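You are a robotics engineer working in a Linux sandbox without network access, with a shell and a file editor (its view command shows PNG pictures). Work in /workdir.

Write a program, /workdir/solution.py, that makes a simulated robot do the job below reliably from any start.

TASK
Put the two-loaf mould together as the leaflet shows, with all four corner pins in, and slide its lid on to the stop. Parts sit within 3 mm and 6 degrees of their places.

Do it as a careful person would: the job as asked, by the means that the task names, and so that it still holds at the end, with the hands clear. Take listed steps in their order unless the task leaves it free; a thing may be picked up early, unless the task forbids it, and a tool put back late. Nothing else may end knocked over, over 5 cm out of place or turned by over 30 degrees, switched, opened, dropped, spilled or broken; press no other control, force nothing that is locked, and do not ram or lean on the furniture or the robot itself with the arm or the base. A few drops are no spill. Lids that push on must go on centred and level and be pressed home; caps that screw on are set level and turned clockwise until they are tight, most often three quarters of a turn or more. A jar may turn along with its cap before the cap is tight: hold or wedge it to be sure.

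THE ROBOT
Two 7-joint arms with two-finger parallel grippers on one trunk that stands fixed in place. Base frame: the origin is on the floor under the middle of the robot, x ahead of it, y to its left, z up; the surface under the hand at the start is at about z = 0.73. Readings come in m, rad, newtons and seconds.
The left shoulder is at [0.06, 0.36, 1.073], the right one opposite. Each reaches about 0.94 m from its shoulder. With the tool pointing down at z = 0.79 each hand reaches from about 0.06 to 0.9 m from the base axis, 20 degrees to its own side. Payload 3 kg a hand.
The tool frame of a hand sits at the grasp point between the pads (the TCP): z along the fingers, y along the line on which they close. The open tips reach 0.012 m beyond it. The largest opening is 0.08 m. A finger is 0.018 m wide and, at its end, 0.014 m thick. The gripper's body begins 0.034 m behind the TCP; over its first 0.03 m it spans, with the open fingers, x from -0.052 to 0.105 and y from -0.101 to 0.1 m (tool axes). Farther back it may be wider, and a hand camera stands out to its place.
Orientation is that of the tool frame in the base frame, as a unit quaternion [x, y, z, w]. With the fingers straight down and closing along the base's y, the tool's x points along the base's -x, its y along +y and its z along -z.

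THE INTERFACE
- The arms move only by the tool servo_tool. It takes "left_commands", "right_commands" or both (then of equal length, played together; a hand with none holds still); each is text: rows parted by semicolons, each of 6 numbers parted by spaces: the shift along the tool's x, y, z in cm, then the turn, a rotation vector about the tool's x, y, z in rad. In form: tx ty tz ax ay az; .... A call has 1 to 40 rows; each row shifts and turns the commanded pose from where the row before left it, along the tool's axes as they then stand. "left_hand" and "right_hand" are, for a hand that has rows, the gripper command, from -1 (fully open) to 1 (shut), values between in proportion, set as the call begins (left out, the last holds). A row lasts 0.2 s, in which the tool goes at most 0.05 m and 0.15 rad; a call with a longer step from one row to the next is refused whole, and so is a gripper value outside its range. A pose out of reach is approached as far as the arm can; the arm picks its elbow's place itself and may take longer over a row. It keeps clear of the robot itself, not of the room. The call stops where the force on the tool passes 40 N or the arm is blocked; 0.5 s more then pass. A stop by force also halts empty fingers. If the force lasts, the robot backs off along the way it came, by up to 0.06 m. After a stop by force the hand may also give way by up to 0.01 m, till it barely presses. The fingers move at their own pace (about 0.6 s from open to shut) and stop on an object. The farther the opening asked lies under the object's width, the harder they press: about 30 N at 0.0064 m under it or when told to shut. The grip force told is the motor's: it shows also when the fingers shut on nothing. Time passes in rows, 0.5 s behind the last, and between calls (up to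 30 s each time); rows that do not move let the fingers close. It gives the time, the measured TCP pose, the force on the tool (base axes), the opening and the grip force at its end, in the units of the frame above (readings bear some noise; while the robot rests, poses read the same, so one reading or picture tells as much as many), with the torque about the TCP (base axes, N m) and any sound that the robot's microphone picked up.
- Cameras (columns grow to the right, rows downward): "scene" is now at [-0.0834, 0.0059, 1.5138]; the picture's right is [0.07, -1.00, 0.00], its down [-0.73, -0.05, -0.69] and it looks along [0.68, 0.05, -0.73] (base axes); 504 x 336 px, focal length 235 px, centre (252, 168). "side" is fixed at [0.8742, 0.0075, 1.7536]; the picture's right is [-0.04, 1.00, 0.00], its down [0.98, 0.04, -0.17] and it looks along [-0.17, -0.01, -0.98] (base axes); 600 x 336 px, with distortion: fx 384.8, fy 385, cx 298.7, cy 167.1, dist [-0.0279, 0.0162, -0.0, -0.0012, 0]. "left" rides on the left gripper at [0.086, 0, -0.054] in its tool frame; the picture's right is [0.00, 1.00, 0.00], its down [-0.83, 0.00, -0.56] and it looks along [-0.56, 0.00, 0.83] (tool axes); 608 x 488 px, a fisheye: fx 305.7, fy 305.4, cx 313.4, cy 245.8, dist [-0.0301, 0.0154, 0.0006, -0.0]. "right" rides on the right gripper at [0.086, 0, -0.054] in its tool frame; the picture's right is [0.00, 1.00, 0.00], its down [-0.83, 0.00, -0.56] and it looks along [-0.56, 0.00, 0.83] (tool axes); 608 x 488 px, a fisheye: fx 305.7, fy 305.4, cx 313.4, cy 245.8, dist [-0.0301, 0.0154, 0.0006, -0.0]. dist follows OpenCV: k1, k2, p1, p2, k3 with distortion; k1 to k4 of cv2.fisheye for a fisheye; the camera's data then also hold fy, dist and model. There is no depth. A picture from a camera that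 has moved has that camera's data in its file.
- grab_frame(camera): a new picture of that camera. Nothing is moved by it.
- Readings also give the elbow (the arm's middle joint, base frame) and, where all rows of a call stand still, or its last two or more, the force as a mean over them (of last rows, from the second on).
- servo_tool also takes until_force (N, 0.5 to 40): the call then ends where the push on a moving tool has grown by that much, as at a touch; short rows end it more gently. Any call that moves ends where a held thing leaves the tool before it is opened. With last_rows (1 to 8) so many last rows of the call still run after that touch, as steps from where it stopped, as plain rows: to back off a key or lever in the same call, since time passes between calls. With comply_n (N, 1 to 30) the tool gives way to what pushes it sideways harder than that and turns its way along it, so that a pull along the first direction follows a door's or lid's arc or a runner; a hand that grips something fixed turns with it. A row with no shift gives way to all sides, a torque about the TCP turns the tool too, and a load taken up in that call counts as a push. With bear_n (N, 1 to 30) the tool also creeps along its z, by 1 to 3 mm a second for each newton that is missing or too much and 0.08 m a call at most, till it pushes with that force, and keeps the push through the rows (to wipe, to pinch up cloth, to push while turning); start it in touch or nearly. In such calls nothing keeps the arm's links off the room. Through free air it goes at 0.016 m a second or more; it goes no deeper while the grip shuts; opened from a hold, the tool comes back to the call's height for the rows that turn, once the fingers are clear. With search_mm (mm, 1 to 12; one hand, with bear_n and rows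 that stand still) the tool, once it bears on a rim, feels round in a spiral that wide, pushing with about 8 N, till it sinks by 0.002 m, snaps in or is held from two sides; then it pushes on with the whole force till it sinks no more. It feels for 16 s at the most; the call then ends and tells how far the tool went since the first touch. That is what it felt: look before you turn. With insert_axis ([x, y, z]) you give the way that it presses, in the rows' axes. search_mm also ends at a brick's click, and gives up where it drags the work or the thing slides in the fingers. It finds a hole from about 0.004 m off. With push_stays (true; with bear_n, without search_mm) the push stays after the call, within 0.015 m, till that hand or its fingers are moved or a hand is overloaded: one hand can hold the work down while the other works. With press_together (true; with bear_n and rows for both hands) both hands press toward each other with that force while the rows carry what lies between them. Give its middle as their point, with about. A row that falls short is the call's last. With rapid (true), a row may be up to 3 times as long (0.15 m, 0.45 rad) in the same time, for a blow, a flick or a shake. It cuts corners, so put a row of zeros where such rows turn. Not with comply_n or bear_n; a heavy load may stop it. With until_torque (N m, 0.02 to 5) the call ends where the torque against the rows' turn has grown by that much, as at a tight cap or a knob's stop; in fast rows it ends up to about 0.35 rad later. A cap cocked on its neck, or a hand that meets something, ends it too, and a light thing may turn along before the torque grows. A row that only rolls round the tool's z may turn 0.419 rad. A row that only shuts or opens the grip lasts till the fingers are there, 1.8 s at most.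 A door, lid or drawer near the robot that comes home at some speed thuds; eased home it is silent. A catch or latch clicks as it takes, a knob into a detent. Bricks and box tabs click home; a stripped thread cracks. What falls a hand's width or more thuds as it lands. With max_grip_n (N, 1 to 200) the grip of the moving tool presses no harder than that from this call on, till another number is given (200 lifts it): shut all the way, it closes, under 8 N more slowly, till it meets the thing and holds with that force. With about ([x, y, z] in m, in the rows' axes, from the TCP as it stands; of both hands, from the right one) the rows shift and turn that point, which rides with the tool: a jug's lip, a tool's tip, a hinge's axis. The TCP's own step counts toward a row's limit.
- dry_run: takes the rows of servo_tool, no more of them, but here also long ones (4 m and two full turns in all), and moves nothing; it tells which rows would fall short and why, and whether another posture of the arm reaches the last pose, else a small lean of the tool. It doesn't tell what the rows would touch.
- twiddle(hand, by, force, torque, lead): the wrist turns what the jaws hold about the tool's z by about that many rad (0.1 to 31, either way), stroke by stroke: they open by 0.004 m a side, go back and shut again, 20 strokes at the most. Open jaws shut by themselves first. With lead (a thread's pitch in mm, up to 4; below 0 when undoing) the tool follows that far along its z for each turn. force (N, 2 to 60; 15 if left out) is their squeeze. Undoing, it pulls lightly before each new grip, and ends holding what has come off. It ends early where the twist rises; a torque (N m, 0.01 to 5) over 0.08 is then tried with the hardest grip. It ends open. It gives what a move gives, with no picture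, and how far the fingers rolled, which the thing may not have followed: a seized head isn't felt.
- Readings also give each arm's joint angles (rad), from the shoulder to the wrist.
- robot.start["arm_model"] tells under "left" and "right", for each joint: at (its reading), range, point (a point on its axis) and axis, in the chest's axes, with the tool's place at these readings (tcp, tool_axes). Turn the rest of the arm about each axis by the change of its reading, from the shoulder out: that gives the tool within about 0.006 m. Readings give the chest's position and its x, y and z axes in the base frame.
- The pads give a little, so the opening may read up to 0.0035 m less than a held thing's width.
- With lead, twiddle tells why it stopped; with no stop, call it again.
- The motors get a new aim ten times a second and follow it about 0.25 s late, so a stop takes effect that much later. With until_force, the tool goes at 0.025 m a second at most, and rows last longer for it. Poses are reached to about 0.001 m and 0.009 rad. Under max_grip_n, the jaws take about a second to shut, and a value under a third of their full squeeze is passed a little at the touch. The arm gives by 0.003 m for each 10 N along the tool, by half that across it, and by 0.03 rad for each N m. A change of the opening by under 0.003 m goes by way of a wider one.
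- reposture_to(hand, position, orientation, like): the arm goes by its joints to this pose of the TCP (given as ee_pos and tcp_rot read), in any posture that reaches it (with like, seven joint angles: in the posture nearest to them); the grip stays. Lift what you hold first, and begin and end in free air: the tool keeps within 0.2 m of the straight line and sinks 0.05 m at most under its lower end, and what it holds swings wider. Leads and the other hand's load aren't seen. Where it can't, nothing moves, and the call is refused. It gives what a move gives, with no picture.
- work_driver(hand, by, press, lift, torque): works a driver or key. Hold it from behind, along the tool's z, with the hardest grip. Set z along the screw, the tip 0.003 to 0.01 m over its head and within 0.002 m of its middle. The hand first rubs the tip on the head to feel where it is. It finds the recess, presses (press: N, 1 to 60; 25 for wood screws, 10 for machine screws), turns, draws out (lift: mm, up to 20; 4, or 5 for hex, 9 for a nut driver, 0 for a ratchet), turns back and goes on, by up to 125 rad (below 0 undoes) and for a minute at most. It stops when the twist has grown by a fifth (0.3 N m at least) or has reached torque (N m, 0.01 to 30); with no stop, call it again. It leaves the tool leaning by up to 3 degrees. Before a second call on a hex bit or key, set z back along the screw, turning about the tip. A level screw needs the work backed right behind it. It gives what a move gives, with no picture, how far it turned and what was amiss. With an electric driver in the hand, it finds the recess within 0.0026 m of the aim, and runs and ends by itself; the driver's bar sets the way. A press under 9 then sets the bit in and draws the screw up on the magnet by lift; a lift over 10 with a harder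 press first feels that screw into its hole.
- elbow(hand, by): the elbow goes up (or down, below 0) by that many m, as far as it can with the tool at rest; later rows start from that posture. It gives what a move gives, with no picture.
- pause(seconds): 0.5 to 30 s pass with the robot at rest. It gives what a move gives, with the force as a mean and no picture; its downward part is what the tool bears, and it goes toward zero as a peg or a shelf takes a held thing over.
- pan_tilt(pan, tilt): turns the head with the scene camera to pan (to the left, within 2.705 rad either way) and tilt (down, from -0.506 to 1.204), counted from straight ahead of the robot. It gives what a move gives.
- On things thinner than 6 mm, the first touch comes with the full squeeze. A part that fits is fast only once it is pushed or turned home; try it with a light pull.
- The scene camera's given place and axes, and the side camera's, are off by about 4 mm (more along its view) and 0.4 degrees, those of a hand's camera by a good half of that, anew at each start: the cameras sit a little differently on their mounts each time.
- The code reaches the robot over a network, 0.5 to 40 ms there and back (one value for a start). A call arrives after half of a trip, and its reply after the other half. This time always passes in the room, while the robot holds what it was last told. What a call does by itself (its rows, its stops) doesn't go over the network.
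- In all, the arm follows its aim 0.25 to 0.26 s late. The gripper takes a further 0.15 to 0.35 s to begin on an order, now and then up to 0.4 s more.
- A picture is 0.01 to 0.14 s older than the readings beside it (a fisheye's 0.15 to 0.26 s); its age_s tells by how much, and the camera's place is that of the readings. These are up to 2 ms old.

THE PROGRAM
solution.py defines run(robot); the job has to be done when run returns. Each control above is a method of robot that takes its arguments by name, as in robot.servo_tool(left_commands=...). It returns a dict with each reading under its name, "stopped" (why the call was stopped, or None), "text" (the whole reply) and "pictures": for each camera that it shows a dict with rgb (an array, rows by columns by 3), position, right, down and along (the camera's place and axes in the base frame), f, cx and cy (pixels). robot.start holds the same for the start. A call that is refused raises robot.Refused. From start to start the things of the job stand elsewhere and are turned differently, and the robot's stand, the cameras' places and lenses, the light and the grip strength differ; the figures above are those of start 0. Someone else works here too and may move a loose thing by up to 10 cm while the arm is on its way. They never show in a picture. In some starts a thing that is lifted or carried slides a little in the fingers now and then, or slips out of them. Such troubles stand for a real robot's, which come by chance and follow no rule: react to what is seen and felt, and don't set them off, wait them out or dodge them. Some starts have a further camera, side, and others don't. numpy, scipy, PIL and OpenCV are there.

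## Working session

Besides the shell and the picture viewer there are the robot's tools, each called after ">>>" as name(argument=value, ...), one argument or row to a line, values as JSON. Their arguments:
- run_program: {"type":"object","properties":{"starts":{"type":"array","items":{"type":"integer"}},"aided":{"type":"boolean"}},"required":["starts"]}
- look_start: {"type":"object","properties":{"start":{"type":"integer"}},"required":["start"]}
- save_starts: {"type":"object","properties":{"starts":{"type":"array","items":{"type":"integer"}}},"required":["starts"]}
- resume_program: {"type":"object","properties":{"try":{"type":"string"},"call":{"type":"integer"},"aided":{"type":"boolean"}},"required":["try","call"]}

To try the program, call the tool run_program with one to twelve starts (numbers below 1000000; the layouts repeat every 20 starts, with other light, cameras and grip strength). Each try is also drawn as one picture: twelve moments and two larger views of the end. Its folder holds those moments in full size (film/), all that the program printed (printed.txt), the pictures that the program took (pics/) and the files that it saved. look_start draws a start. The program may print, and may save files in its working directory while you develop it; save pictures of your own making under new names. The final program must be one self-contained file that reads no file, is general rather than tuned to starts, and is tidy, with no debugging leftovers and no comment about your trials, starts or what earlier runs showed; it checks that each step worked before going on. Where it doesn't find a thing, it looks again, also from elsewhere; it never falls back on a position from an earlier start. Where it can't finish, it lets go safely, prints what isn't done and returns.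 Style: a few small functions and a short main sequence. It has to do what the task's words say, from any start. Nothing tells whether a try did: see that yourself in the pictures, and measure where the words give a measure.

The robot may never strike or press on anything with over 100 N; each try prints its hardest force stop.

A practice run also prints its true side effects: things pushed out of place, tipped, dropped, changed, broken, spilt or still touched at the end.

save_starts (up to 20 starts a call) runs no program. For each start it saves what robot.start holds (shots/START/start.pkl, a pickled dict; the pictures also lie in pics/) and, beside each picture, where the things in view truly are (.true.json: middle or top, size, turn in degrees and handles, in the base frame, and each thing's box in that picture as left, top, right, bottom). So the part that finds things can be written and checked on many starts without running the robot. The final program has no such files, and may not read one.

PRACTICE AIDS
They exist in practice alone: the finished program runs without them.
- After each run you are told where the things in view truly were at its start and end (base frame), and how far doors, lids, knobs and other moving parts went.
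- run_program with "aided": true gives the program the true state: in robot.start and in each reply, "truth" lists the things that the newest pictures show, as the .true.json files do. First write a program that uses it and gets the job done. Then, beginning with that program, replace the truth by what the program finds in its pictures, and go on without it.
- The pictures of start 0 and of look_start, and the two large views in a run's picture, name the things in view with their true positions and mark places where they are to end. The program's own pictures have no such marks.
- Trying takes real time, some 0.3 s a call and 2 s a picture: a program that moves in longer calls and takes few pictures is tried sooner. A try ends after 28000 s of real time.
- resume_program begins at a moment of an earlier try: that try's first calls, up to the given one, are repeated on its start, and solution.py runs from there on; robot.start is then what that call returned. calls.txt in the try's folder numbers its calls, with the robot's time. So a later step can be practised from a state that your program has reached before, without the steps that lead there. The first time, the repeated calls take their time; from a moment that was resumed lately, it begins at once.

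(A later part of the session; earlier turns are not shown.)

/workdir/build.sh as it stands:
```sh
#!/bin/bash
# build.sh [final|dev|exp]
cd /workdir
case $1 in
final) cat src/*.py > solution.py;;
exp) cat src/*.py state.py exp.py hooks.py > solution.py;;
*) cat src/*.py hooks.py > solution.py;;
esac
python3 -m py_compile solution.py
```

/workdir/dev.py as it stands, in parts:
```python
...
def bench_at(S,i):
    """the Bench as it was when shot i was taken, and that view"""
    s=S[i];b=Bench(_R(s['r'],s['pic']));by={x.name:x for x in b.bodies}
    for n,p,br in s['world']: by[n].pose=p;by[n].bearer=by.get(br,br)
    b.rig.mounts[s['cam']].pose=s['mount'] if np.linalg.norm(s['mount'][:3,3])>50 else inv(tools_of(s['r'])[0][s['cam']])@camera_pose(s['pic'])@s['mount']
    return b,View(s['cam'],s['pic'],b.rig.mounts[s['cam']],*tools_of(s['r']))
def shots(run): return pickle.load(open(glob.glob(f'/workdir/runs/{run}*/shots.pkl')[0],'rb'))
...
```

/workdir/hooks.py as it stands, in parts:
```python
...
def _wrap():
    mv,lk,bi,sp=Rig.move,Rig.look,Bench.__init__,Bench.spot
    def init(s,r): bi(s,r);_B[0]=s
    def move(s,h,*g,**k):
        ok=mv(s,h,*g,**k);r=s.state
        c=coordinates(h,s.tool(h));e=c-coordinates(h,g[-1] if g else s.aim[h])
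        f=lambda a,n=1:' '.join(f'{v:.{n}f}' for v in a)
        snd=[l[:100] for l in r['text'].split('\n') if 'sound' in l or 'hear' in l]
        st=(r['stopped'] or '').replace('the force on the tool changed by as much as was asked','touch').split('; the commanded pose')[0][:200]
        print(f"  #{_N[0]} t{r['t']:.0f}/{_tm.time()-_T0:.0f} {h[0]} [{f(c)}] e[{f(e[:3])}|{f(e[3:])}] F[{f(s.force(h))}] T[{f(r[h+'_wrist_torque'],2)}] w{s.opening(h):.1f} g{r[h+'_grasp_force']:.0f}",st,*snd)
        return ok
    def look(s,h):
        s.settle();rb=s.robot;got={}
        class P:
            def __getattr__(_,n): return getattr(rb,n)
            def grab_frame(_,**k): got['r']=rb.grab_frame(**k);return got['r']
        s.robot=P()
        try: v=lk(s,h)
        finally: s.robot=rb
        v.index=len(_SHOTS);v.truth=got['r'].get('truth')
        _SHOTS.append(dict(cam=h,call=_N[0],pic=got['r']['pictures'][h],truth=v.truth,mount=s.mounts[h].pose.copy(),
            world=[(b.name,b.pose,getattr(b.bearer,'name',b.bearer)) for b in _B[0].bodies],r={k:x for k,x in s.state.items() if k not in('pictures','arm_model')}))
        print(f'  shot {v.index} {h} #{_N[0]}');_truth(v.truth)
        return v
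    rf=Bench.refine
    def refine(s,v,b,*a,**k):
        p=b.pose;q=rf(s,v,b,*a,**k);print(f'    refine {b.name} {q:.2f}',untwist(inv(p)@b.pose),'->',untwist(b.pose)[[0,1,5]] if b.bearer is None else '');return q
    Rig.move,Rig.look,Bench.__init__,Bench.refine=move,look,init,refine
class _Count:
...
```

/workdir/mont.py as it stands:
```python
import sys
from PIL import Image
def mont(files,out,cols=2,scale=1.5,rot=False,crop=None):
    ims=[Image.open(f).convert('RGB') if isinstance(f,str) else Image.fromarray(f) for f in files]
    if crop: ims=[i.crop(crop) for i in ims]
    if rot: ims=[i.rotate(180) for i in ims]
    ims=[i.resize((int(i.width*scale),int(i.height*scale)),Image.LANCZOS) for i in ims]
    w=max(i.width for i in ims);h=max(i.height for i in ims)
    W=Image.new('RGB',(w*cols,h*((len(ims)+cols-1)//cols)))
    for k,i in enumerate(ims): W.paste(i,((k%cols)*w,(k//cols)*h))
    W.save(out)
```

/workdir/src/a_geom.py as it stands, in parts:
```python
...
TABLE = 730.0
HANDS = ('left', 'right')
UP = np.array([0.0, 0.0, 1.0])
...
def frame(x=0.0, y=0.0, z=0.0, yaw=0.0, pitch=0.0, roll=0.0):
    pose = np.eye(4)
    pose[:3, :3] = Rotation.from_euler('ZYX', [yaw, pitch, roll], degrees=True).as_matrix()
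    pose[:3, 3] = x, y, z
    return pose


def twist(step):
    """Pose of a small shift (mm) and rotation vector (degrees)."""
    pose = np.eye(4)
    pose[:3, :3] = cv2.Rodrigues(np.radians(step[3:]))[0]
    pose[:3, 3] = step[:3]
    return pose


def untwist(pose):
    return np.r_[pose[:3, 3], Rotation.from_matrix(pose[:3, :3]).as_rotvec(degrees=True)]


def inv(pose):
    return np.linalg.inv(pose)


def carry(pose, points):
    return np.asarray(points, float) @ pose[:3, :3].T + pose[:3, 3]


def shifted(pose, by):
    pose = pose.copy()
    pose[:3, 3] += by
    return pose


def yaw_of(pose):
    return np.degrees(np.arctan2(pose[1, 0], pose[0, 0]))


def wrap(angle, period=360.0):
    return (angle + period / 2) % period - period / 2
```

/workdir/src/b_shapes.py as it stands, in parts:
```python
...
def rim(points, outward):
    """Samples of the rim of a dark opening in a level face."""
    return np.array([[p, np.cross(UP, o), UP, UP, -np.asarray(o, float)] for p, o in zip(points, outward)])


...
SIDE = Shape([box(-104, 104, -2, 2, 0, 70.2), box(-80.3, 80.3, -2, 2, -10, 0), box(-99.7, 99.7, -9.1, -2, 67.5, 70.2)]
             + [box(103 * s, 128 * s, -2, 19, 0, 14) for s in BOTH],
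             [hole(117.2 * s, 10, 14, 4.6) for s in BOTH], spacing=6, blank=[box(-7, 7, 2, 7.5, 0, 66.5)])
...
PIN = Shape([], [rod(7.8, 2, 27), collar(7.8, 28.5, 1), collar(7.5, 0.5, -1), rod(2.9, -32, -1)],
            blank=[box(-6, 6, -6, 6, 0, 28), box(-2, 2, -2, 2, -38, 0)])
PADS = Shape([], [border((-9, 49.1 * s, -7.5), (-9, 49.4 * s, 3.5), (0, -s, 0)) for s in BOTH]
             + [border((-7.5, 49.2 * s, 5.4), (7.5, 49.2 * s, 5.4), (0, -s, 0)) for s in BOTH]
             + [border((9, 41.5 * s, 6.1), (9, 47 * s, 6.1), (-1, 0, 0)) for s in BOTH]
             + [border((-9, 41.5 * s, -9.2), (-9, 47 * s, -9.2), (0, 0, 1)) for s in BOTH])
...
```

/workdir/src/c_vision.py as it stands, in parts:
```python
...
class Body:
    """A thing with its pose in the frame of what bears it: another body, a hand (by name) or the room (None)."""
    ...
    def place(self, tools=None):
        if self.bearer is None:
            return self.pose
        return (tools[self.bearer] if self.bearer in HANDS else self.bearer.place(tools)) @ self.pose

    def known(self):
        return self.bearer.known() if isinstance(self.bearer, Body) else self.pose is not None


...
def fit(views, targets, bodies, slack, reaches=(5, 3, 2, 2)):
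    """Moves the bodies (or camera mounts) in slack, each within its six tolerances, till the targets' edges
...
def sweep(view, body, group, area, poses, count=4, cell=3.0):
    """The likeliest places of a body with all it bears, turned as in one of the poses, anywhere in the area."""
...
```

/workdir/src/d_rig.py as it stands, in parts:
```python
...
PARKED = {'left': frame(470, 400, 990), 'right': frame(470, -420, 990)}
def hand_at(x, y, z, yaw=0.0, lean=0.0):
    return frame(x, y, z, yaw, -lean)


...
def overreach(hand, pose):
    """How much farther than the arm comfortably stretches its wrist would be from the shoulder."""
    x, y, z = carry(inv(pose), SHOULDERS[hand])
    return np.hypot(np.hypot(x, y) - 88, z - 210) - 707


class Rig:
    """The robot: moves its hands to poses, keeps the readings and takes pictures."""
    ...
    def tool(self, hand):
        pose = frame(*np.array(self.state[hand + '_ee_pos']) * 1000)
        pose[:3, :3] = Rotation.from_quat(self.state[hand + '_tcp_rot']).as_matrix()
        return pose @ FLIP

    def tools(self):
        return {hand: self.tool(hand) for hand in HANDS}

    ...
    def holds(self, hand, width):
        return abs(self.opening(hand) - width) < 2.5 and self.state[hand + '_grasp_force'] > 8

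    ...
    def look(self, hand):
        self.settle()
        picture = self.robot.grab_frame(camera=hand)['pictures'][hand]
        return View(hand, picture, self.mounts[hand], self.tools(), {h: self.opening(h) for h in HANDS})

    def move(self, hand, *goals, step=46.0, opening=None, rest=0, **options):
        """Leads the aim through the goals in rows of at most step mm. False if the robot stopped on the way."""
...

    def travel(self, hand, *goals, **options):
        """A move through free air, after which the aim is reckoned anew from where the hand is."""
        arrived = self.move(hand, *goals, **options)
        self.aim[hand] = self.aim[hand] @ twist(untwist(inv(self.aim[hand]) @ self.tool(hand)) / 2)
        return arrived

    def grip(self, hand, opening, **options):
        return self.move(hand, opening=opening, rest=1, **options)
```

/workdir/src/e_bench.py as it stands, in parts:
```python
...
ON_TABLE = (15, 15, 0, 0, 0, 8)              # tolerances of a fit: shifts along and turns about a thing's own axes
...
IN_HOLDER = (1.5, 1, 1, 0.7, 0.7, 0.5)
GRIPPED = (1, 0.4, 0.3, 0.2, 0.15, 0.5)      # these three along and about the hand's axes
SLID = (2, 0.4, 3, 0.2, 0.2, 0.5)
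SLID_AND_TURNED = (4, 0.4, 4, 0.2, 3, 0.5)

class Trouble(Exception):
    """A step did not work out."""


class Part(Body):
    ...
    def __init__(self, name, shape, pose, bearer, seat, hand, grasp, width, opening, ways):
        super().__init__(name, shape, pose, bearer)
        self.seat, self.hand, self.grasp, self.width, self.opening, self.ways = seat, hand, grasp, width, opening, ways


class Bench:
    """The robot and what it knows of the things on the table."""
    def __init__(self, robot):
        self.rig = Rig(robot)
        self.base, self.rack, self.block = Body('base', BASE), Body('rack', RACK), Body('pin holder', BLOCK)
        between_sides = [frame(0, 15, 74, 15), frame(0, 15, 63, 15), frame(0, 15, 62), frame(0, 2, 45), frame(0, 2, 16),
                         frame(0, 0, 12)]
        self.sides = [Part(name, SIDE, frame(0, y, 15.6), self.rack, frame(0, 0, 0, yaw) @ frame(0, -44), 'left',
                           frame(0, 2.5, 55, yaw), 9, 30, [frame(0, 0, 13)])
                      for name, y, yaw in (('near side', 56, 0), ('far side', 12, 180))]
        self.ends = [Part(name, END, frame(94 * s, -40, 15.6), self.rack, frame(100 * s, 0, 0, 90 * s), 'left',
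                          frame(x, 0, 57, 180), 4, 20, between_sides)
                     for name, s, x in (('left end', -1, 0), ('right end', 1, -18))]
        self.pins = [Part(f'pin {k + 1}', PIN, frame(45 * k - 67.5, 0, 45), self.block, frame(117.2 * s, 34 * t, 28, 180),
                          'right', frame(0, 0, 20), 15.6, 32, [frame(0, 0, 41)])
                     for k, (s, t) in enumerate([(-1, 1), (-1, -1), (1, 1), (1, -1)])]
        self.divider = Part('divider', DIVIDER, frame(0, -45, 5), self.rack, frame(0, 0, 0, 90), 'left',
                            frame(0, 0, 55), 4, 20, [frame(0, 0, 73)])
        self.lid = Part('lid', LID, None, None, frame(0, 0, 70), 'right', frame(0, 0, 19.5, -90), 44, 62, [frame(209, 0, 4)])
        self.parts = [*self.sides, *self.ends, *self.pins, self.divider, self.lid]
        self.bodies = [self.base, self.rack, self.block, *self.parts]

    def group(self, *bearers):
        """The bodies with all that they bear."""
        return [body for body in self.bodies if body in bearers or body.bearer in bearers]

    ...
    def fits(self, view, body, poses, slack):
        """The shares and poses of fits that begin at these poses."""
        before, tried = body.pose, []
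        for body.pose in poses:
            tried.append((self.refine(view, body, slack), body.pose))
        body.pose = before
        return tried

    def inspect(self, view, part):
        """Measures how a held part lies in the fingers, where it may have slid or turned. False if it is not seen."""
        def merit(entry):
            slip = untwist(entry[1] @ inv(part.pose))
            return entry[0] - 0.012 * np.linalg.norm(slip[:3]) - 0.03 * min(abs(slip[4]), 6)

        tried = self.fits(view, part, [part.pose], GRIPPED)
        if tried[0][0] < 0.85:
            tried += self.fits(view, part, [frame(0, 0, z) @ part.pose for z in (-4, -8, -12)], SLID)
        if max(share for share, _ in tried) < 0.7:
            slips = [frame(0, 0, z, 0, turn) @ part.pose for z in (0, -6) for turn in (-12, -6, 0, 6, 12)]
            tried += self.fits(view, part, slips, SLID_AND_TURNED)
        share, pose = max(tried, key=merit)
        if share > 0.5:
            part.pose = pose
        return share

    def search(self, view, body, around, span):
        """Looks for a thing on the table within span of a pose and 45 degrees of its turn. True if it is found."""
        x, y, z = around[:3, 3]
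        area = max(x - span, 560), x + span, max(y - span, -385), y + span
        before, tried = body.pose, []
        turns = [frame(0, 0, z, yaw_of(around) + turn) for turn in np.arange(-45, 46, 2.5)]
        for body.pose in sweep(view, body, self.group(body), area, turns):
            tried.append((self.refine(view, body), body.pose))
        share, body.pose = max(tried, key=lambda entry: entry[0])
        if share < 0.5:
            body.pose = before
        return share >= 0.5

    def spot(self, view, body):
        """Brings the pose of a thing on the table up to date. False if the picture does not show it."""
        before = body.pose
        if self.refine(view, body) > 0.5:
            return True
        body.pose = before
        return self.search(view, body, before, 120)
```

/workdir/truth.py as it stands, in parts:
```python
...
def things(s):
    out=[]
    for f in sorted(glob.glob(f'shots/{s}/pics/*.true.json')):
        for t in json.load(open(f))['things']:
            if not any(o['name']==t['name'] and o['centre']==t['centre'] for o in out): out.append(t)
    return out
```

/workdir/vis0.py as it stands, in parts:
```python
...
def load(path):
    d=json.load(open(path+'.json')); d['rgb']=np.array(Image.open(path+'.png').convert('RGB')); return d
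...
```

```bash
cd /workdir; cp -r src src_012; python3 - <<'EOF'
s=open('src/d_rig.py').read()
a=s.index('    def travel');b=s.index('    def grip')
s=s[:a]+'''    def travel(self, hand, *goals, **options):
        """A long move through free air, after which the aim is reckoned anew from where the hand is."""
        arrived = self.move(hand, *goals, **options)
        self.aim[hand] = self.tool(hand)
        return arrived

    def home_in(self, hand, goal):
        """A short move that is corrected till the friction of the joints leaves no error worth the name."""
        tips = np.array([(-50, 0, -50), (50, 0, -50)])
        for attempt in range(5):
            if not self.move(hand, goal, step=5, **({} if attempt else {'until_force': 12})):
                return False
            miss = inv(goal) @ self.tool(hand)
            if (abs(carry(miss, tips) - tips) < (0.7, 0.7, 1.2)).all():
                break
            self.aim[hand] = goal @ twist(0.6 * untwist(miss))
        return True

'''+s[b:]
open('src/d_rig.py','w').write(s)

s=open('src/e_bench.py').read()
a=s.index('    def inspect')
s=s[:a]+'''    def inspect(self, view, part):
        """Measures how a held part lies in the fingers, where it may have slid or turned."""
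        def merit(entry):
            slip = untwist(entry[1] @ inv(part.pose))
            return entry[0] - 0.012 * np.linalg.norm(slip[:3]) - 0.03 * min(abs(slip[4]), 6)

        tried = self.fits(view, part, [part.pose], GRIPPED)
        if tried[0][0] < 0.85:
            tried += self.fits(view, part, [frame(0, 0, z) @ part.pose for z in (-4, -8, -12)], SLID)
        if max(share for share, _ in tried) < 0.7:
            turns = (-4, 0, 4) if part.shape is SIDE else (-12, -6, 0, 6, 12)
            slips = [frame(0, 0, z, 0, turn) @ part.pose for z in (0, -6) for turn in turns]
            tried += self.fits(view, part, slips, SLID_AND_TURNED)
        share, pose = max(tried, key=merit)
        if share > 0.5:
            part.pose = pose

    def search(self, view, body, around, span):
        """Looks for a thing on the table within span of a pose and 45 degrees of its turn. True if it is found."""
        x, y, z = around[:3, 3]
        area = max(x - span, 560), x + span, max(y - span, -385), y + span
        turns = [frame(0, 0, z, yaw_of(around) + turn) for turn in np.arange(-45, 46, 2.5)]
        places = sweep(view, body, self.group(body), area, turns)
        share, pose = max(self.fits(view, body, places, ON_TABLE), key=lambda entry: entry[0])
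        if share > FOUND:
            body.pose = pose
        return share > FOUND

    def spot(self, view, body):
        """Brings the pose of a thing on the table up to date. False if the picture does not show it."""
        before = body.pose
        if self.refine(view, body, reaches=(8, 5, 3, 2)) > FOUND:
            return True
        body.pose = before
        return self.search(view, body, before, 120)
'''
s=s.replace('''

class Trouble''','''FOUND = 0.55                                 # the share of agreeing edges above which a fit is believed


class Trouble''')
s=s.replace("'right', frame(0, 0, 20), 15.6","'right', frame(0, 0, 17), 15.6").replace("[frame(209, 0, 4)])","[frame(220, 0, 5.3)])")
open('src/e_bench.py','w').write(s)
EOF
cat > src/f_job.py <<'EOF'
# ---------------------------------------------------------------- getting about and finding things

TRAVEL = 910.0      # the height of the fingers at which what they carry clears everything


def hop(rig, hand, goal, **options):
    """Goes up, over and, ready to stop at a touch, down to the goal."""
    here = rig.aim[hand]
    near = np.linalg.norm((goal - here)[:2, 3]) < 12 and abs(wrap(yaw_of(goal) - yaw_of(here))) < 18
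    above = [shifted(pose, max(TRAVEL - pose[2, 3], 0) * UP) for pose in (here, goal)]
    arrived = near or rig.travel(hand, *above, **options)
    if arrived and (near or goal[2, 3] < TRAVEL):
        arrived = rig.move(hand, goal, step=5, until_force=12, **options)
    if not arrived:
        raise Trouble(f'the {hand} hand was stopped on its way')


def rise(rig, hand, by):
    rig.aim[hand] = rig.tool(hand)
    return rig.move(hand, shifted(rig.aim[hand], by * UP), step=12)


def overlook(rig, hand, place, **options):
    """Pictures of a place on the table from well above it, from one vantage point after another."""
    for dx, dy in ((-70, 0), (-140, 70), (-140, -70)):
        hop(rig, hand, hand_at(np.clip(place[0, 3] + dx, 520, 700), place[1, 3] + dy, 980), **options)
        yield rig.look(hand)


def survey(bench, hand, y, things):
    """Finds the things (with their height and rough turn) on the table around y, and how the hand's camera sits."""
    mount, pads, views = bench.rig.mounts[hand], Body('pads', PADS, np.eye(4), hand), []
    for view in overlook(bench.rig, hand, frame(760, y), opening=80):
        views.append(view)
        fit(views, [pads], [], {mount: (3, 3, 3, 0.05, 0.05, 0.05)}, (10, 7, 5, 3, 2))
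        missing = [thing.name for thing, (z, yaw) in things.items()
                   if not thing.known() and not bench.search(view, thing, frame(760, y, TABLE + z, yaw), 200)]
        if not missing:
            slack = {mount: (1, 1, 1, 0.15, 0.15, 0.15)} | {thing: ON_TABLE for thing in things}
            fit(views, [pads, *bench.group(*things)], bench.bodies, slack, (4, 3, 2))
            return
    raise Trouble(f'the {missing[0]} was not found')


def locate(bench, hand, thing):
    """Measures where a thing is now, from further up if the hand does not see it from where it is."""
    view = bench.rig.look(hand)
    if bench.spot(view, thing):
        return view
    for view in overlook(bench.rig, hand, thing.pose):
        if bench.spot(view, thing):
            return view
    raise Trouble(f'the {thing.name} was not found')


def close_in(bench, hand, thing, goal, **options):
    """Brings the hand to goal(), a pose reckoned from the thing, till a picture from there confirms that pose."""
    for _ in range(5):
        hop(bench.rig, hand, goal(), **options)
        view = locate(bench, hand, thing)
        if np.linalg.norm((goal() - bench.rig.tool(hand))[:3, 3]) < 8:
            return view
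    raise Trouble(f'the {hand} hand did not get to the {thing.name}')


# ---------------------------------------------------------------- handling parts

def leaning(hand, grasp, places):
    """The grasp with the smallest lean about the fingers' line at which the hand reaches it at all the places."""
    grasps = [grasp @ hand_at(0, 0, 0, 0, lean) for lean in sorted(range(-26, 27, 2), key=abs)]
    return min(grasps, key=lambda g: max(0, *(overreach(hand, place @ g) for place in places)))


def pick(bench, hand, part, upright, destination):
    """Takes a part from where it stands, with a grasp that also reaches its destination."""
    def grasp():
        return leaning(hand, upright, [part.place(), destination])

    rig = bench.rig
    close_in(bench, hand, part.bearer or part, lambda: shifted(part.place() @ grasp(), 60 * UP), opening=part.opening)
    goal = part.place() @ grasp()
    if not (rig.home_in(hand, shifted(goal, 30 * UP)) and rig.move(hand, goal, step=5, until_force=8)):
        raise Trouble(f'the fingers met something on their way to the {part.name}')
    if not any(rig.grip(hand, 0, max_grip_n=100) for _ in range(3)) or not rig.holds(hand, part.width):
        raise Trouble(f'the {part.name} was missed')
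    off = untwist(inv(goal) @ rig.tool(hand)) * ((0, 0, 1, 0, 0, 0) if part.shape is PIN else (1, 0, 1, 0, 1, 0))
    part.pose, part.bearer = inv(grasp() @ twist(off)), hand
    if not rig.move(hand, shifted(rig.aim[hand], 45 * UP), step=11) or not rig.holds(hand, part.width):
        raise Trouble(f'the {part.name} did not come along')


def let_go(bench, part, pose, bearer):
    hand, part.pose, part.bearer = part.bearer, pose, bearer
    bench.rig.grip(hand, part.opening)
    rise(bench.rig, hand, 60)


def tool_for(bench, part, way):
    """The pose of the hand at which the part that it holds is this far from its seat."""
    return bench.base.pose @ part.seat @ way @ inv(part.pose)


def off_seat(bench, part):
    return untwist(inv(bench.base.pose @ part.seat) @ part.place(bench.rig.tools()))


def hold_over(bench, part):
    """Brings the carried part to the start of its way into the seat."""
    view = close_in(bench, part.hand, bench.base, lambda: shifted(tool_for(bench, part, part.ways[0]), 15 * UP))
    bench.inspect(view, part)
    if not bench.rig.home_in(part.hand, tool_for(bench, part, part.ways[0])):
        raise Trouble(f'the {part.name} met something above its place')


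def push_in(bench, part):
    """Lowers the part into its seat, and stirs it with a light push where it lands on a rim."""
    def lead(*ways, **options):
        return rig.move(hand, *[tool_for(bench, part, way) for way in ways], **options)

    rig, hand = bench.rig, part.hand
    if len(part.ways) > 1 and not (lead(*part.ways, step=5, until_force=15)
                                   and rig.home_in(hand, tool_for(bench, part, part.ways[-1]))):
        raise Trouble(f'the {part.name} caught on its way down')
    for radius in (2, 3.5, None):
        lead(frame(0, 0, -3), step=3, until_force=20)
        height = off_seat(bench, part)[2]
        if height < 1.5:
            return
        if radius:
            circle = [frame(radius * np.cos(a), radius * np.sin(a), height - 3) for a in np.arange(13) * np.pi / 6]
            lead(frame(0, 0, height - 3), *circle, frame(0, 0, height - 3), until_force=20)
    raise Trouble(f'the {part.name} did not go in')


def slide_on(bench, lid):
    """Feels for the ends of the lips with the lid's hooks, sinks the lid onto the walls and slides it to its stop."""
    def lead(x, y, z, **options):
        rig.move(hand, tool_for(bench, lid, frame(x, y, z)), **options)
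        return off_seat(bench, lid)[:3]

    rig, hand = bench.rig, lid.hand
    start, _, height = lid.ways[0][:3, 3]
    for y in (0, 1.5, -1.5, 0, 3, -3):
        rig.home_in(hand, tool_for(bench, lid, frame(start - 6, y, height)))
        x = lead(198, y, height, step=1.2, until_force=3)[0] + 1.5
        lead(x, y, height)
        z = lead(x, y, -3, step=1, until_force=2.5)[2] + 0.3
        lead(x, y, z)
        if lead(185, y, z, step=2, until_force=5)[0] < 192:
            break
        lead(start - 6, y, z, step=5)
    else:
        raise Trouble('the lid did not find its way under the lips')
    for _ in range(3):
        y, z = off_seat(bench, lid)[1:3]
        if lead(-6, y, z, step=5, until_force=9)[0] < 2:
            return
    raise Trouble('the lid stuck on its way')


def seated(bench, part):
    """Whether a picture shows the part in its seat."""
    view = locate(bench, part.hand, bench.base)
    share, pose = bench.fits(view, part, [part.seat], IN_HOLDER)[0]
    off = untwist(inv(part.seat) @ pose)
    return share > 0.45 and np.linalg.norm(off[:3]) < 2.5 and np.linalg.norm(off[3:]) < 3


def recover(bench, hand, part):
    rig = bench.rig
    if part.bearer == hand:
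        if not rig.holds(hand, part.width):
            raise RuntimeError('lost')
        if part is bench.lid:
            raise RuntimeError('lid')
        rise(rig, hand, max(part.ways[0][2, 3] + 15 - off_seat(bench, part)[2], 1))
    else:
        rig.grip(hand, part.opening)
        rise(rig, hand, 40)


def persist(bench, hand, part, step):
    """Repeats a step with a part till it works."""
    for _ in range(4):
        try:
            return step()
        except Trouble:
            recover(bench, hand, part)
    return step()


# ---------------------------------------------------------------- the job

def corners(body):
    low, high = body.shape.boxes[0]
    return carry(body.pose, [(x, y, 0) for x in (low[0], high[0]) for y in (low[1], high[1])])


def draw_base(bench, target):
    """Hooks the tips of the open fingers into the base's near slot and draws it to the target."""
    def hook(y, z):
        return hand_at(0, y, z, 90, 15)

    rig, base = bench.rig, bench.base
    for _ in range(3):
        close_in(bench, 'right', base, lambda: base.pose @ hook(-30, 60), opening=60)
        rig.home_in('right', base.pose @ hook(-30, 24))
        rig.move('right', base.pose @ hook(-30, 8), step=4, until_force=6)
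        z = rig.tool('right')[2, 3] - base.pose[2, 3]
        rig.move('right', base.pose @ hook(-30, z - 5), base.pose @ hook(-43, z - 6), step=4)
        rig.move('right', target @ hook(-43, z - 6), step=12)
        rig.move('right', target @ hook(-41, z + 6), target @ hook(-43, z + 60), step=25)
        base.pose = target
        locate(bench, 'right', base)
        if np.linalg.norm((base.pose - target)[:3, 3]) < 12 and abs(yaw_of(inv(target) @ base.pose)) < 5:
            return
    raise Trouble('the base could not be drawn within reach')


def make_room(bench):
    """Swaps the places of the lid and the base, whose far slot the hands do not reach where it lies."""
    rig, lid = bench.rig, bench.lid
    left, right = corners(bench.rack)[:, 1].min() - 131, corners(bench.block)[:, 1].max() + 131
    y = max(min(left - 22, -30), min((left + right) / 2, right + 22))
    parking = frame(762, y, TABLE + 8, -90)
    persist(bench, 'left', lid, lambda: pick(bench, 'left', lid, lid.grasp @ frame(yaw=180), parking))
    hop(rig, 'left', frame(660, 230, 860, -90) @ inv(lid.pose))
    draw_base(bench, frame(632, y, TABLE + 16, -90))
    hop(rig, 'right', PARKED['right'])
    hop(rig, 'left', shifted(parking @ inv(lid.pose), 20 * UP))
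    rig.move('left', shifted(parking @ inv(lid.pose), -5 * UP), step=4, until_force=8)
    let_go(bench, lid, parking, None)


def install(bench, part):
    def attempt():
        if part.bearer != part.hand:
            pick(bench, part.hand, part, part.grasp, bench.base.pose @ part.seat)
        hold_over(bench, part)
        (slide_on if part is bench.lid else push_in)(bench, part)
        let_go(bench, part, part.seat, bench.base)
        if not seated(bench, part):
            print('NOT SEATED')

    idle = HANDS[part.hand == 'left']
    if np.linalg.norm((bench.rig.tool(idle) - PARKED[idle])[:3, 3]) > 20:
        hop(bench.rig, idle, PARKED[idle])
    persist(bench, part.hand, part, attempt)


def run(robot):
    bench = Bench(robot)
    rig = bench.rig
    survey(bench, 'right', -170, {bench.base: (16, -90), bench.lid: (8, -90), bench.block: (0, 0)})
    hop(rig, 'right', PARKED['right'])
    survey(bench, 'left', 140, {bench.rack: (0, 0)})
    make_room(bench)
    for part in bench.parts:
        install(bench, part)
    hop(rig, 'right', PARKED['right'])
EOF
python3 - <<'EOF'
s=open('/workdir/hooks.py').read()
s=s.replace('''    rf=Bench.refine
    def refine(s,v,b,*a,**k):
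        p=b.pose;q=rf(s,v,b,*a,**k);print(f'    refine {b.name} {q:.2f}',untwist(inv(p)@b.pose),'->',untwist(b.pose)[[0,1,5]] if b.bearer is None else '');return q
    Rig.move,Rig.look,Bench.__init__,Bench.refine=move,look,init,refine''','''    rf,ins=Bench.refine,Bench.inspect
    def refine(s,v,b,*a,**k):
        p=b.pose;q=rf(s,v,b,*a,**k);print(f'    refine {b.name} {q:.2f}',untwist(inv(p)@b.pose),'->',untwist(b.pose)[[0,1,5]] if b.bearer is None else '');return q
    def inspect(s,v,b):
        p=b.pose;r=ins(s,v,b);d=untwist(b.pose@inv(p));print('  HELD' if np.abs(d).max()<2.5 else '  !SLID',b.name,d);return r
    Rig.move,Rig.look,Bench.__init__,Bench.refine,Bench.inspect=move,look,init,refine,inspect
    def ti(s,*a): Exception.__init__(s,*a);print('  !TROUBLE',*a)
    Trouble.__init__=ti
    G=globals()
    def traced(n,show):
        f=G[n]
        def g(*a,**k):
            if not show: print('==',n,*[x.name for x in a if isinstance(x,Body)])
            r=f(*a,**k)
            if show: print('  ',n,show(r,*a))
            return r
        G[n]=g
    for n in ('install','survey','make_room','recover'): traced(n,None)
    traced('off_seat',lambda r,*a:r);traced('seated',lambda r,*a:'ok' if r else '!NO')''')
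open('/workdir/hooks.py','w').write(s)
EOF
cat > ev.sh <<'EOF'
#!/bin/bash
# ev.sh run: notable events per start
for d in runs/$1*; do echo "--- $d $(grep -c '^== install' $d/printed.txt) installs, $(grep '^  #' $d/printed.txt | tail -1 | cut -d' ' -f3,4)"; grep -n -E '!|EXC|Error|Trouble|Not done|sound|hear' $d/printed.txt | cut -c1-190 | head -${2:-14}; done
EOF
chmod +x ev.sh; ./build.sh dev
cat > t2.py <<'EOF'
from dev import *
for d in sorted(glob.glob(f'runs/{sys.argv[1]}*')):
    S=pickle.load(open(d+'/shots.pkl','rb'));out=[]
    for i,s in enumerate(S[2:],2):
        b,v=bench_at(S,i)
        T=v.tools[s['cam']]
        th=min([b.base,b.rack,b.block],key=lambda x:np.linalg.norm((x.pose-T)[:2,3]))
        q=b.refine(v,th,reaches=(8,5,3,2));out.append(f'{i}{th.name[0]}:{q:.2f}')
    print(d[5:],*out)
EOF
python3 t2.py 012
```

```text
012_start0 2b:0.84 3b:0.73 4b:0.91 5r:0.77 6b:0.93 7b:0.86 8r:0.83 9b:0.93 10b:0.93 11b:0.90 12b:0.90
012_start1 2b:0.89 3b:0.73 4b:0.83 5r:0.84 6b:0.78 7b:0.83 8r:0.84 9b:0.81 10b:0.82 11r:0.84 12b:0.71 13b:0.79 14r:0.87 15b:0.76 16b:0.79 17p:0.86 18b:0.92 19b:0.92 20b:0.90
012_start2 2b:0.87 3b:0.88 4b:0.82 5b:0.84 6r:0.82 7b:0.82 8b:0.78 9r:0.88 10b:0.89 11b:0.91 12b:0.84 13b:0.85
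012_start3 2b:0.82 3b:0.83 4b:0.71 5r:0.80 6b:0.73 7b:0.83 8r:0.85 9b:0.88 10b:0.85 11r:0.89 12b:0.76 13b:0.75 14r:1.00 15b:0.91 16b:0.80 17p:0.85 18b:0.95 19b:0.94
012_start4 2b:0.72 3b:0.74 4b:0.79 5r:0.75 6b:0.76 7b:0.70 8r:0.74 9b:0.80 10b:0.75 11b:0.73 12b:0.69 13r:0.89 14b:0.69 15b:0.76 16r:0.96 17b:0.76 18b:0.80 19p:0.90 20b:0.92 21b:0.94 22p:0.96 23b:0.92 24b:0.89 25p:0.97 26b:0.85 27b:0.85 28p:1.00 29b:0.74 30b:0.86 31r:0.89 32b:0.73 33b:0.74 34b:0.66 35p:0.57 36b:0.74
012_start5 2b:0.86 3b:0.89 4b:0.90 5r:0.80 6b:0.81 7b:0.73 8r:0.83 9b:0.58 10b:0.71 11r:0.85 12b:0.70 13b:0.80 14r:0.84 15b:0.83 16b:0.83 17b:0.85 18p:0.95 19b:0.96 20b:0.97 21p:0.94 22b:0.91 23b:0.95 24p:0.99 25b:0.89 26p:0.89 27p:0.88 28b:0.77 29b:0.80 30r:0.96 31b:0.78 32b:0.77 33b:0.73 34p:0.60 35p:0.13 36p:0.14
```

```bash
cd /workdir; python3 - <<'EOF'
s=open('src/f_job.py').read()
s=s.replace('''    for _ in range(3):
        y, z = off_seat(bench, lid)[1:3]
        if lead(-6, y, z, step=5, until_force=9)[0] < 2:
            return
    raise Trouble('the lid stuck on its way')''','''    if not any(lead(-6, y, z, step=5, until_force=9)[0] < 2 for _ in range(3)):
        raise Trouble('the lid stuck on its way')''')
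open('src/f_job.py','w').write(s)
EOF
./build.sh dev
```

```text
(no output)
```

>>> run_program(
  starts=[0,2,6,7,8,9],
  aided=true,
)

```text
start 0: the program ran to its end; ended at 240 s after 141 calls; force stops 0; side effects: none; picture: runs/014_start0/film.png
truly, at the start (base frame, m): black mould base middle [0.834, -0.066, 0.738], turned -82.0 degrees; black sliding lid middle [0.628, -0.111, 0.747], turned -88.0 degrees; long mould side middle [0.738, 0.199, 0.776], turned -6.0 degrees; short mould end middle [0.637, 0.14, 0.775], turned -6.0 degrees; long mould side middle [0.743, 0.243, 0.776], turned -6.0 degrees; short mould end middle [0.824, 0.119, 0.775], turned -6.0 degrees; copper divider middle [0.731, 0.138, 0.769], turned -6.0 degrees; brass corner pin middle [0.703, -0.278, 0.771], turned -89.0 degrees; brass corner pin middle [0.748, -0.277, 0.771], turned -89.0 degrees; brass corner pin middle [0.793, -0.276, 0.771], turned -89.0 degrees; brass corner pin middle [0.838, -0.275, 0.771], turned -89.0 degrees; pin holder middle [0.771, -0.277, 0.752], turned 1.0 degrees; red press bar middle [0.75, 0.338, 0.76], turned 0.0 degrees; slotted holder middle [0.736, 0.182, 0.745], turned -6.0 degrees; white nozzle middle [0.657, 0.48, 0.75], turned -90.0 degrees; grey clamp plate middle [0.75, 0.406, 0.76], turned 0.0 degrees
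truly, at the end (base frame, m): black mould base middle [0.632, -0.064, 0.738], turned -90.0 degrees; black sliding lid middle [0.761, -0.065, 0.747], turned -90.0 degrees; long mould side middle [0.671, -0.065, 0.776], turned 90.0 degrees; short mould end middle [0.633, 0.049, 0.775], turned 180.0 degrees; long mould side middle [0.593, -0.064, 0.776], turned -90.0 degrees; short mould end middle [0.632, -0.177, 0.775], turned 0.0 degrees; copper divider middle [0.731, 0.138, 0.769], turned -6.0 degrees; brass corner pin middle [0.703, -0.279, 0.771], turned -89.0 degrees; brass corner pin middle [0.748, -0.277, 0.771], turned -89.0 degrees; brass corner pin middle [0.793, -0.276, 0.771], turned -89.0 degrees; brass corner pin middle [0.838, -0.275, 0.771], turned -89.0 degrees; pin holder middle [0.771, -0.277, 0.752], turned 1.0 degrees; white nozzle middle [0.657, 0.48, 0.75], turned -90.0 degrees; white nozzle middle [0.657, 0.535, 0.75], turned -90.0 degrees; grey clamp plate middle [0.75, 0.406, 0.76], turned 0.0 degrees; red press bar middle [0.75, 0.338, 0.76], turned 0.0 degrees

start 2: the program ran to its end; ended at 342 s after 203 calls; force stops 0; side effects: none; picture: runs/014_start2/film.png
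truly, at the start (base frame, m): black mould base middle [0.816, -0.109, 0.738], turned -95.0 degrees; black sliding lid middle [0.659, -0.098, 0.747], turned -82.0 degrees; long mould side middle [0.737, 0.211, 0.776], turned -13.0 degrees; short mould end middle [0.629, 0.163, 0.775], turned -13.0 degrees; long mould side middle [0.747, 0.254, 0.776], turned -13.0 degrees; short mould end middle [0.813, 0.121, 0.775], turned -13.0 degrees; copper divider middle [0.723, 0.15, 0.769], turned -13.0 degrees; brass corner pin middle [0.717, -0.327, 0.771], turned -82.0 degrees; brass corner pin middle [0.762, -0.321, 0.771], turned -82.0 degrees; brass corner pin middle [0.806, -0.315, 0.771], turned -82.0 degrees; brass corner pin middle [0.851, -0.309, 0.771], turned -82.0 degrees; slotted holder middle [0.733, 0.194, 0.745], turned -13.0 degrees; red press bar middle [0.75, 0.338, 0.76], turned 0.0 degrees; pin holder middle [0.784, -0.318, 0.752], turned 8.0 degrees; grey clamp plate middle [0.75, 0.406, 0.76], turned 0.0 degrees; white nozzle middle [0.657, 0.48, 0.75], turned -90.0 degrees
truly, at the end (base frame, m): black mould base middle [0.633, -0.072, 0.738], turned -90.0 degrees; black sliding lid middle [0.763, -0.068, 0.747], turned -90.0 degrees; long mould side middle [0.673, -0.072, 0.776], turned 90.0 degrees; short mould end middle [0.632, 0.041, 0.775], turned -180.0 degrees; long mould side middle [0.594, -0.072, 0.776], turned -90.0 degrees; short mould end middle [0.634, -0.185, 0.775], turned 0.0 degrees; copper divider middle [0.723, 0.151, 0.769], turned -13.0 degrees; brass corner pin middle [0.667, 0.045, 0.77], turned 0.0 degrees; brass corner pin middle [0.599, 0.045, 0.77], turned 0.0 degrees; brass corner pin middle [0.669, -0.189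, 0.77], turned 1.0 degrees; brass corner pin middle [0.85, -0.308, 0.771], turned -82.0 degrees; pin holder middle [0.784, -0.318, 0.752], turned 8.0 degrees; loaf mould leaflet middle [1.054, -0.064, 0.863], turned -105.0 degrees; white nozzle middle [0.657, 0.48, 0.75], turned -90.0 degrees; grey clamp plate middle [0.75, 0.406, 0.76], turned 0.0 degrees; red press bar middle [0.75, 0.338, 0.76], turned 0.0 degrees

start 6: the program ran to its end; ended at 513 s after 297 calls; force stops 1, the hardest at 40 N; side effects: none; picture: runs/014_start6/film.png
truly, at the start (base frame, m): black mould base middle [0.8, -0.091, 0.738], turned -91.0 degrees; black sliding lid middle [0.642, -0.104, 0.747], turned -92.0 degrees; long mould side middle [0.812, 0.232, 0.776], turned 4.0 degrees; short mould end middle [0.723, 0.155, 0.775], turned 4.0 degrees; long mould side middle [0.809, 0.276, 0.776], turned 4.0 degrees; short mould end middle [0.911, 0.169, 0.775], turned 4.0 degrees; copper divider middle [0.817, 0.17, 0.769], turned 4.0 degrees; brass corner pin middle [0.63, -0.309, 0.771], turned -84.0 degrees; brass corner pin middle [0.675, -0.304, 0.771], turned -84.0 degrees; brass corner pin middle [0.72, -0.3, 0.771], turned -84.0 degrees; brass corner pin middle [0.764, -0.295, 0.771], turned -84.0 degrees; pin holder middle [0.697, -0.302, 0.752], turned 6.0 degrees; red press bar middle [0.75, 0.338, 0.76], turned 0.0 degrees; grey clamp plate middle [0.75, 0.406, 0.76], turned 0.0 degrees; slotted holder middle [0.813, 0.215, 0.745], turned 4.0 degrees; white nozzle middle [0.657, 0.48, 0.75], turned -90.0 degrees
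truly, at the end (base frame, m): black mould base middle [0.631, -0.032, 0.738], turned -90.0 degrees; black sliding lid middle [0.629, -0.032, 0.825], turned -90.0 degrees; long mould side middle [0.67, -0.032, 0.776], turned 90.0 degrees; short mould end middle [0.631, 0.081, 0.775], turned -180.0 degrees; long mould side middle [0.592, -0.032, 0.776], turned -90.0 degrees; short mould end middle [0.631, -0.146, 0.775], turned 0.0 degrees; copper divider middle [0.631, -0.033, 0.78], turned 0.0 degrees; brass corner pin middle [0.665, 0.085, 0.77], turned 1.0 degrees; brass corner pin middle [0.597, 0.085, 0.77], turned 0.0 degrees; brass corner pin middle [0.665, -0.149, 0.77], turned 1.0 degrees; brass corner pin middle [0.597, -0.15, 0.77], turned 0.0 degrees; white nozzle middle [0.657, 0.48, 0.75], turned -90.0 degrees; white nozzle middle [0.657, 0.535, 0.75], turned -90.0 degrees; pin holder middle [0.697, -0.302, 0.752], turned 6.0 degrees; grey clamp plate middle [0.75, 0.406, 0.76], turned 0.0 degrees; red press bar middle [0.75, 0.338, 0.76], turned 0.0 degrees

start 7: the program ran to its end; ended at 456 s after 273 calls; force stops 0; side effects: none; picture: runs/014_start7/film.png
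truly, at the start (base frame, m): black mould base middle [0.855, -0.076, 0.738], turned -105.0 degrees; black sliding lid middle [0.669, -0.114, 0.747], turned -104.0 degrees; long mould side middle [0.739, 0.22, 0.776], turned -3.0 degrees; short mould end middle [0.642, 0.154, 0.775], turned -3.0 degrees; long mould side middle [0.741, 0.264, 0.776], turned -3.0 degrees; short mould end middle [0.83, 0.146, 0.775], turned -3.0 degrees; copper divider middle [0.736, 0.158, 0.769], turned -3.0 degrees; brass corner pin middle [0.61, -0.294, 0.771], turned -87.0 degrees; brass corner pin middle [0.655, -0.291, 0.771], turned -87.0 degrees; brass corner pin middle [0.7, -0.289, 0.771], turned -87.0 degrees; brass corner pin middle [0.745, -0.286, 0.771], turned -87.0 degrees; slotted holder middle [0.738, 0.203, 0.745], turned -3.0 degrees; red press bar middle [0.75, 0.338, 0.76], turned 0.0 degrees; pin holder middle [0.677, -0.29, 0.752], turned 3.0 degrees; grey clamp plate middle [0.75, 0.406, 0.76], turned 0.0 degrees; white nozzle middle [0.657, 0.48, 0.75], turned -90.0 degrees
truly, at the end (base frame, m): black mould base middle [0.631, -0.034, 0.738], turned -90.0 degrees; black sliding lid middle [0.63, -0.033, 0.825], turned -90.0 degrees; long mould side middle [0.67, -0.033, 0.776], turned 90.0 degrees; short mould end middle [0.631, 0.08, 0.775], turned -180.0 degrees; long mould side middle [0.592, -0.034, 0.776], turned -90.0 degrees; short mould end middle [0.632, -0.147, 0.775], turned 0.0 degrees; copper divider middle [0.632, -0.034, 0.78], turned 0.0 degrees; brass corner pin middle [0.666, 0.084, 0.77], turned 0.0 degrees; brass corner pin middle [0.598, 0.083, 0.77], turned 0.0 degrees; brass corner pin middle [0.666, -0.151, 0.77], turned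 0.0 degrees; brass corner pin middle [0.598, -0.151, 0.77], turned 0.0 degrees; white nozzle middle [0.657, 0.48, 0.75], turned -90.0 degrees; white nozzle middle [0.657, 0.535, 0.75], turned -90.0 degrees; pin holder middle [0.677, -0.29, 0.752], turned 3.0 degrees; grey clamp plate middle [0.75, 0.406, 0.76], turned 0.0 degrees; red press bar middle [0.75, 0.338, 0.76], turned 0.0 degrees

start 8: the program ran to its end; ended at 454 s after 269 calls; force stops 0; side effects: none; picture: runs/014_start8/film.png
truly, at the start (base frame, m): black mould base middle [0.846, -0.087, 0.738], turned -83.0 degrees; black sliding lid middle [0.692, -0.009, 0.747], turned -92.0 degrees; long mould side middle [0.714, 0.227, 0.776], turned 3.0 degrees; short mould end middle [0.624, 0.153, 0.775], turned 3.0 degrees; long mould side middle [0.712, 0.271, 0.776], turned 3.0 degrees; short mould end middle [0.812, 0.162, 0.775], turned 3.0 degrees; copper divider middle [0.717, 0.166, 0.769], turned 3.0 degrees; brass corner pin middle [0.601, -0.29, 0.771], turned -69.0 degrees; brass corner pin middle [0.643, -0.274, 0.771], turned -69.0 degrees; brass corner pin middle [0.685, -0.257, 0.771], turned -69.0 degrees; brass corner pin middle [0.727, -0.241, 0.771], turned -69.0 degrees; slotted holder middle [0.715, 0.21, 0.745], turned 3.0 degrees; pin holder middle [0.664, -0.266, 0.752], turned 21.0 degrees; red press bar middle [0.75, 0.338, 0.76], turned 0.0 degrees; grey clamp plate middle [0.75, 0.406, 0.76], turned 0.0 degrees; white nozzle middle [0.657, 0.48, 0.75], turned -90.0 degrees
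truly, at the end (base frame, m): black mould base middle [0.631, -0.036, 0.738], turned -90.0 degrees; black sliding lid middle [0.632, -0.035, 0.825], turned -90.0 degrees; long mould side middle [0.67, -0.035, 0.776], turned 90.0 degrees; short mould end middle [0.632, 0.078, 0.775], turned 180.0 degrees; long mould side middle [0.593, -0.035, 0.776], turned -90.0 degrees; short mould end middle [0.631, -0.149, 0.775], turned 0.0 degrees; copper divider middle [0.632, -0.036, 0.78], turned 0.0 degrees; brass corner pin middle [0.666, 0.082, 0.77], turned 0.0 degrees; brass corner pin middle [0.599, 0.082, 0.77], turned 0.0 degrees; brass corner pin middle [0.665, -0.153, 0.77], turned 0.0 degrees; brass corner pin middle [0.597, -0.153, 0.77], turned 0.0 degrees; white nozzle middle [0.657, 0.48, 0.75], turned -90.0 degrees; white nozzle middle [0.657, 0.535, 0.75], turned -90.0 degrees; pin holder middle [0.661, -0.268, 0.752], turned 22.0 degrees; grey clamp plate middle [0.75, 0.406, 0.76], turned 0.0 degrees; red press bar middle [0.75, 0.338, 0.76], turned 0.0 degrees

start 9: the program ran to its end; ended at 160 s after 93 calls; force stops 0; side effects: none; picture: runs/014_start9/film.png
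truly, at the start (base frame, m): black mould base middle [0.816, -0.075, 0.738], turned -84.0 degrees; black sliding lid middle [0.63, -0.051, 0.747], turned -93.0 degrees; long mould side middle [0.746, 0.208, 0.776], turned 12.0 degrees; short mould end middle [0.669, 0.121, 0.775], turned 12.0 degrees; long mould side middle [0.738, 0.251, 0.776], turned 12.0 degrees; short mould end middle [0.853, 0.159, 0.775], turned 12.0 degrees; copper divider middle [0.759, 0.148, 0.769], turned 12.0 degrees; brass corner pin middle [0.719, -0.298, 0.771], turned -78.0 degrees; brass corner pin middle [0.763, -0.289, 0.771], turned -78.0 degrees; brass corner pin middle [0.807, -0.28, 0.771], turned -78.0 degrees; brass corner pin middle [0.851, -0.271, 0.771], turned -78.0 degrees; red press bar middle [0.75, 0.338, 0.76], turned 0.0 degrees; slotted holder middle [0.75, 0.192, 0.745], turned 12.0 degrees; grey clamp plate middle [0.75, 0.406, 0.76], turned 0.0 degrees; white nozzle middle [0.657, 0.48, 0.75], turned -90.0 degrees; ribbed drying board middle [0.75, 0.44, 0.742], turned -90.0 degrees
truly, at the end (base frame, m): black mould base middle [0.632, -0.074, 0.738], turned -90.0 degrees; black sliding lid middle [0.76, -0.068, 0.747], turned -90.0 degrees; long mould side middle [0.671, -0.074, 0.776], turned 90.0 degrees; short mould end middle [0.676, 0.08, 0.749], turned 12.0 degrees; long mould side middle [0.594, -0.074, 0.776], turned -90.0 degrees; short mould end middle [0.853, 0.159, 0.775], turned 12.0 degrees; copper divider middle [0.759, 0.148, 0.769], turned 12.0 degrees; brass corner pin middle [0.719, -0.298, 0.771], turned -78.0 degrees; brass corner pin middle [0.763, -0.289, 0.771], turned -78.0 degrees; brass corner pin middle [0.807, -0.28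, 0.771], turned -78.0 degrees; brass corner pin middle [0.851, -0.271, 0.771], turned -78.0 degrees; slotted holder middle [0.75, 0.192, 0.745], turned 12.0 degrees; red press bar middle [0.75, 0.338, 0.76], turned 0.0 degrees; grey clamp plate middle [0.75, 0.406, 0.76], turned 0.0 degrees; ribbed drying board middle [0.75, 0.44, 0.742], turned -90.0 degrees; white nozzle middle [0.657, 0.48, 0.75], turned -90.0 degrees
```

```bash
cd /workdir; ./ev.sh 014
```

```text
--- runs/014_start0 5 installs, #139 t239/465
208:  !TROUBLE the pin 1 did not come along
210:EXC Traceback (most recent call last):
217:    raise Trouble(f'the {part.name} did not come along')
218:<run_path>.Trouble: the pin 1 did not come along
240:    raise RuntimeError('lost')
241:RuntimeError: lost
--- runs/014_start2 8 installs, #201 t340/665
298:  !TROUBLE the pin 4 did not come along
300:EXC Traceback (most recent call last):
307:    raise Trouble(f'the {part.name} did not come along')
308:<run_path>.Trouble: the pin 4 did not come along
330:    raise RuntimeError('lost')
331:RuntimeError: lost
--- runs/014_start6 10 installs, #297 t513/1113
354:  !TROUBLE the lid was missed
--- runs/014_start7 10 installs, #273 t456/969
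--- runs/014_start8 10 installs, #269 t454/933
--- runs/014_start9 3 installs, #91 t158/322
130:  !TROUBLE the left end did not come along
132:EXC Traceback (most recent call last):
139:    raise Trouble(f'the {part.name} did not come along')
140:<run_path>.Trouble: the left end did not come along
162:    raise RuntimeError('lost')
163:RuntimeError: lost
```

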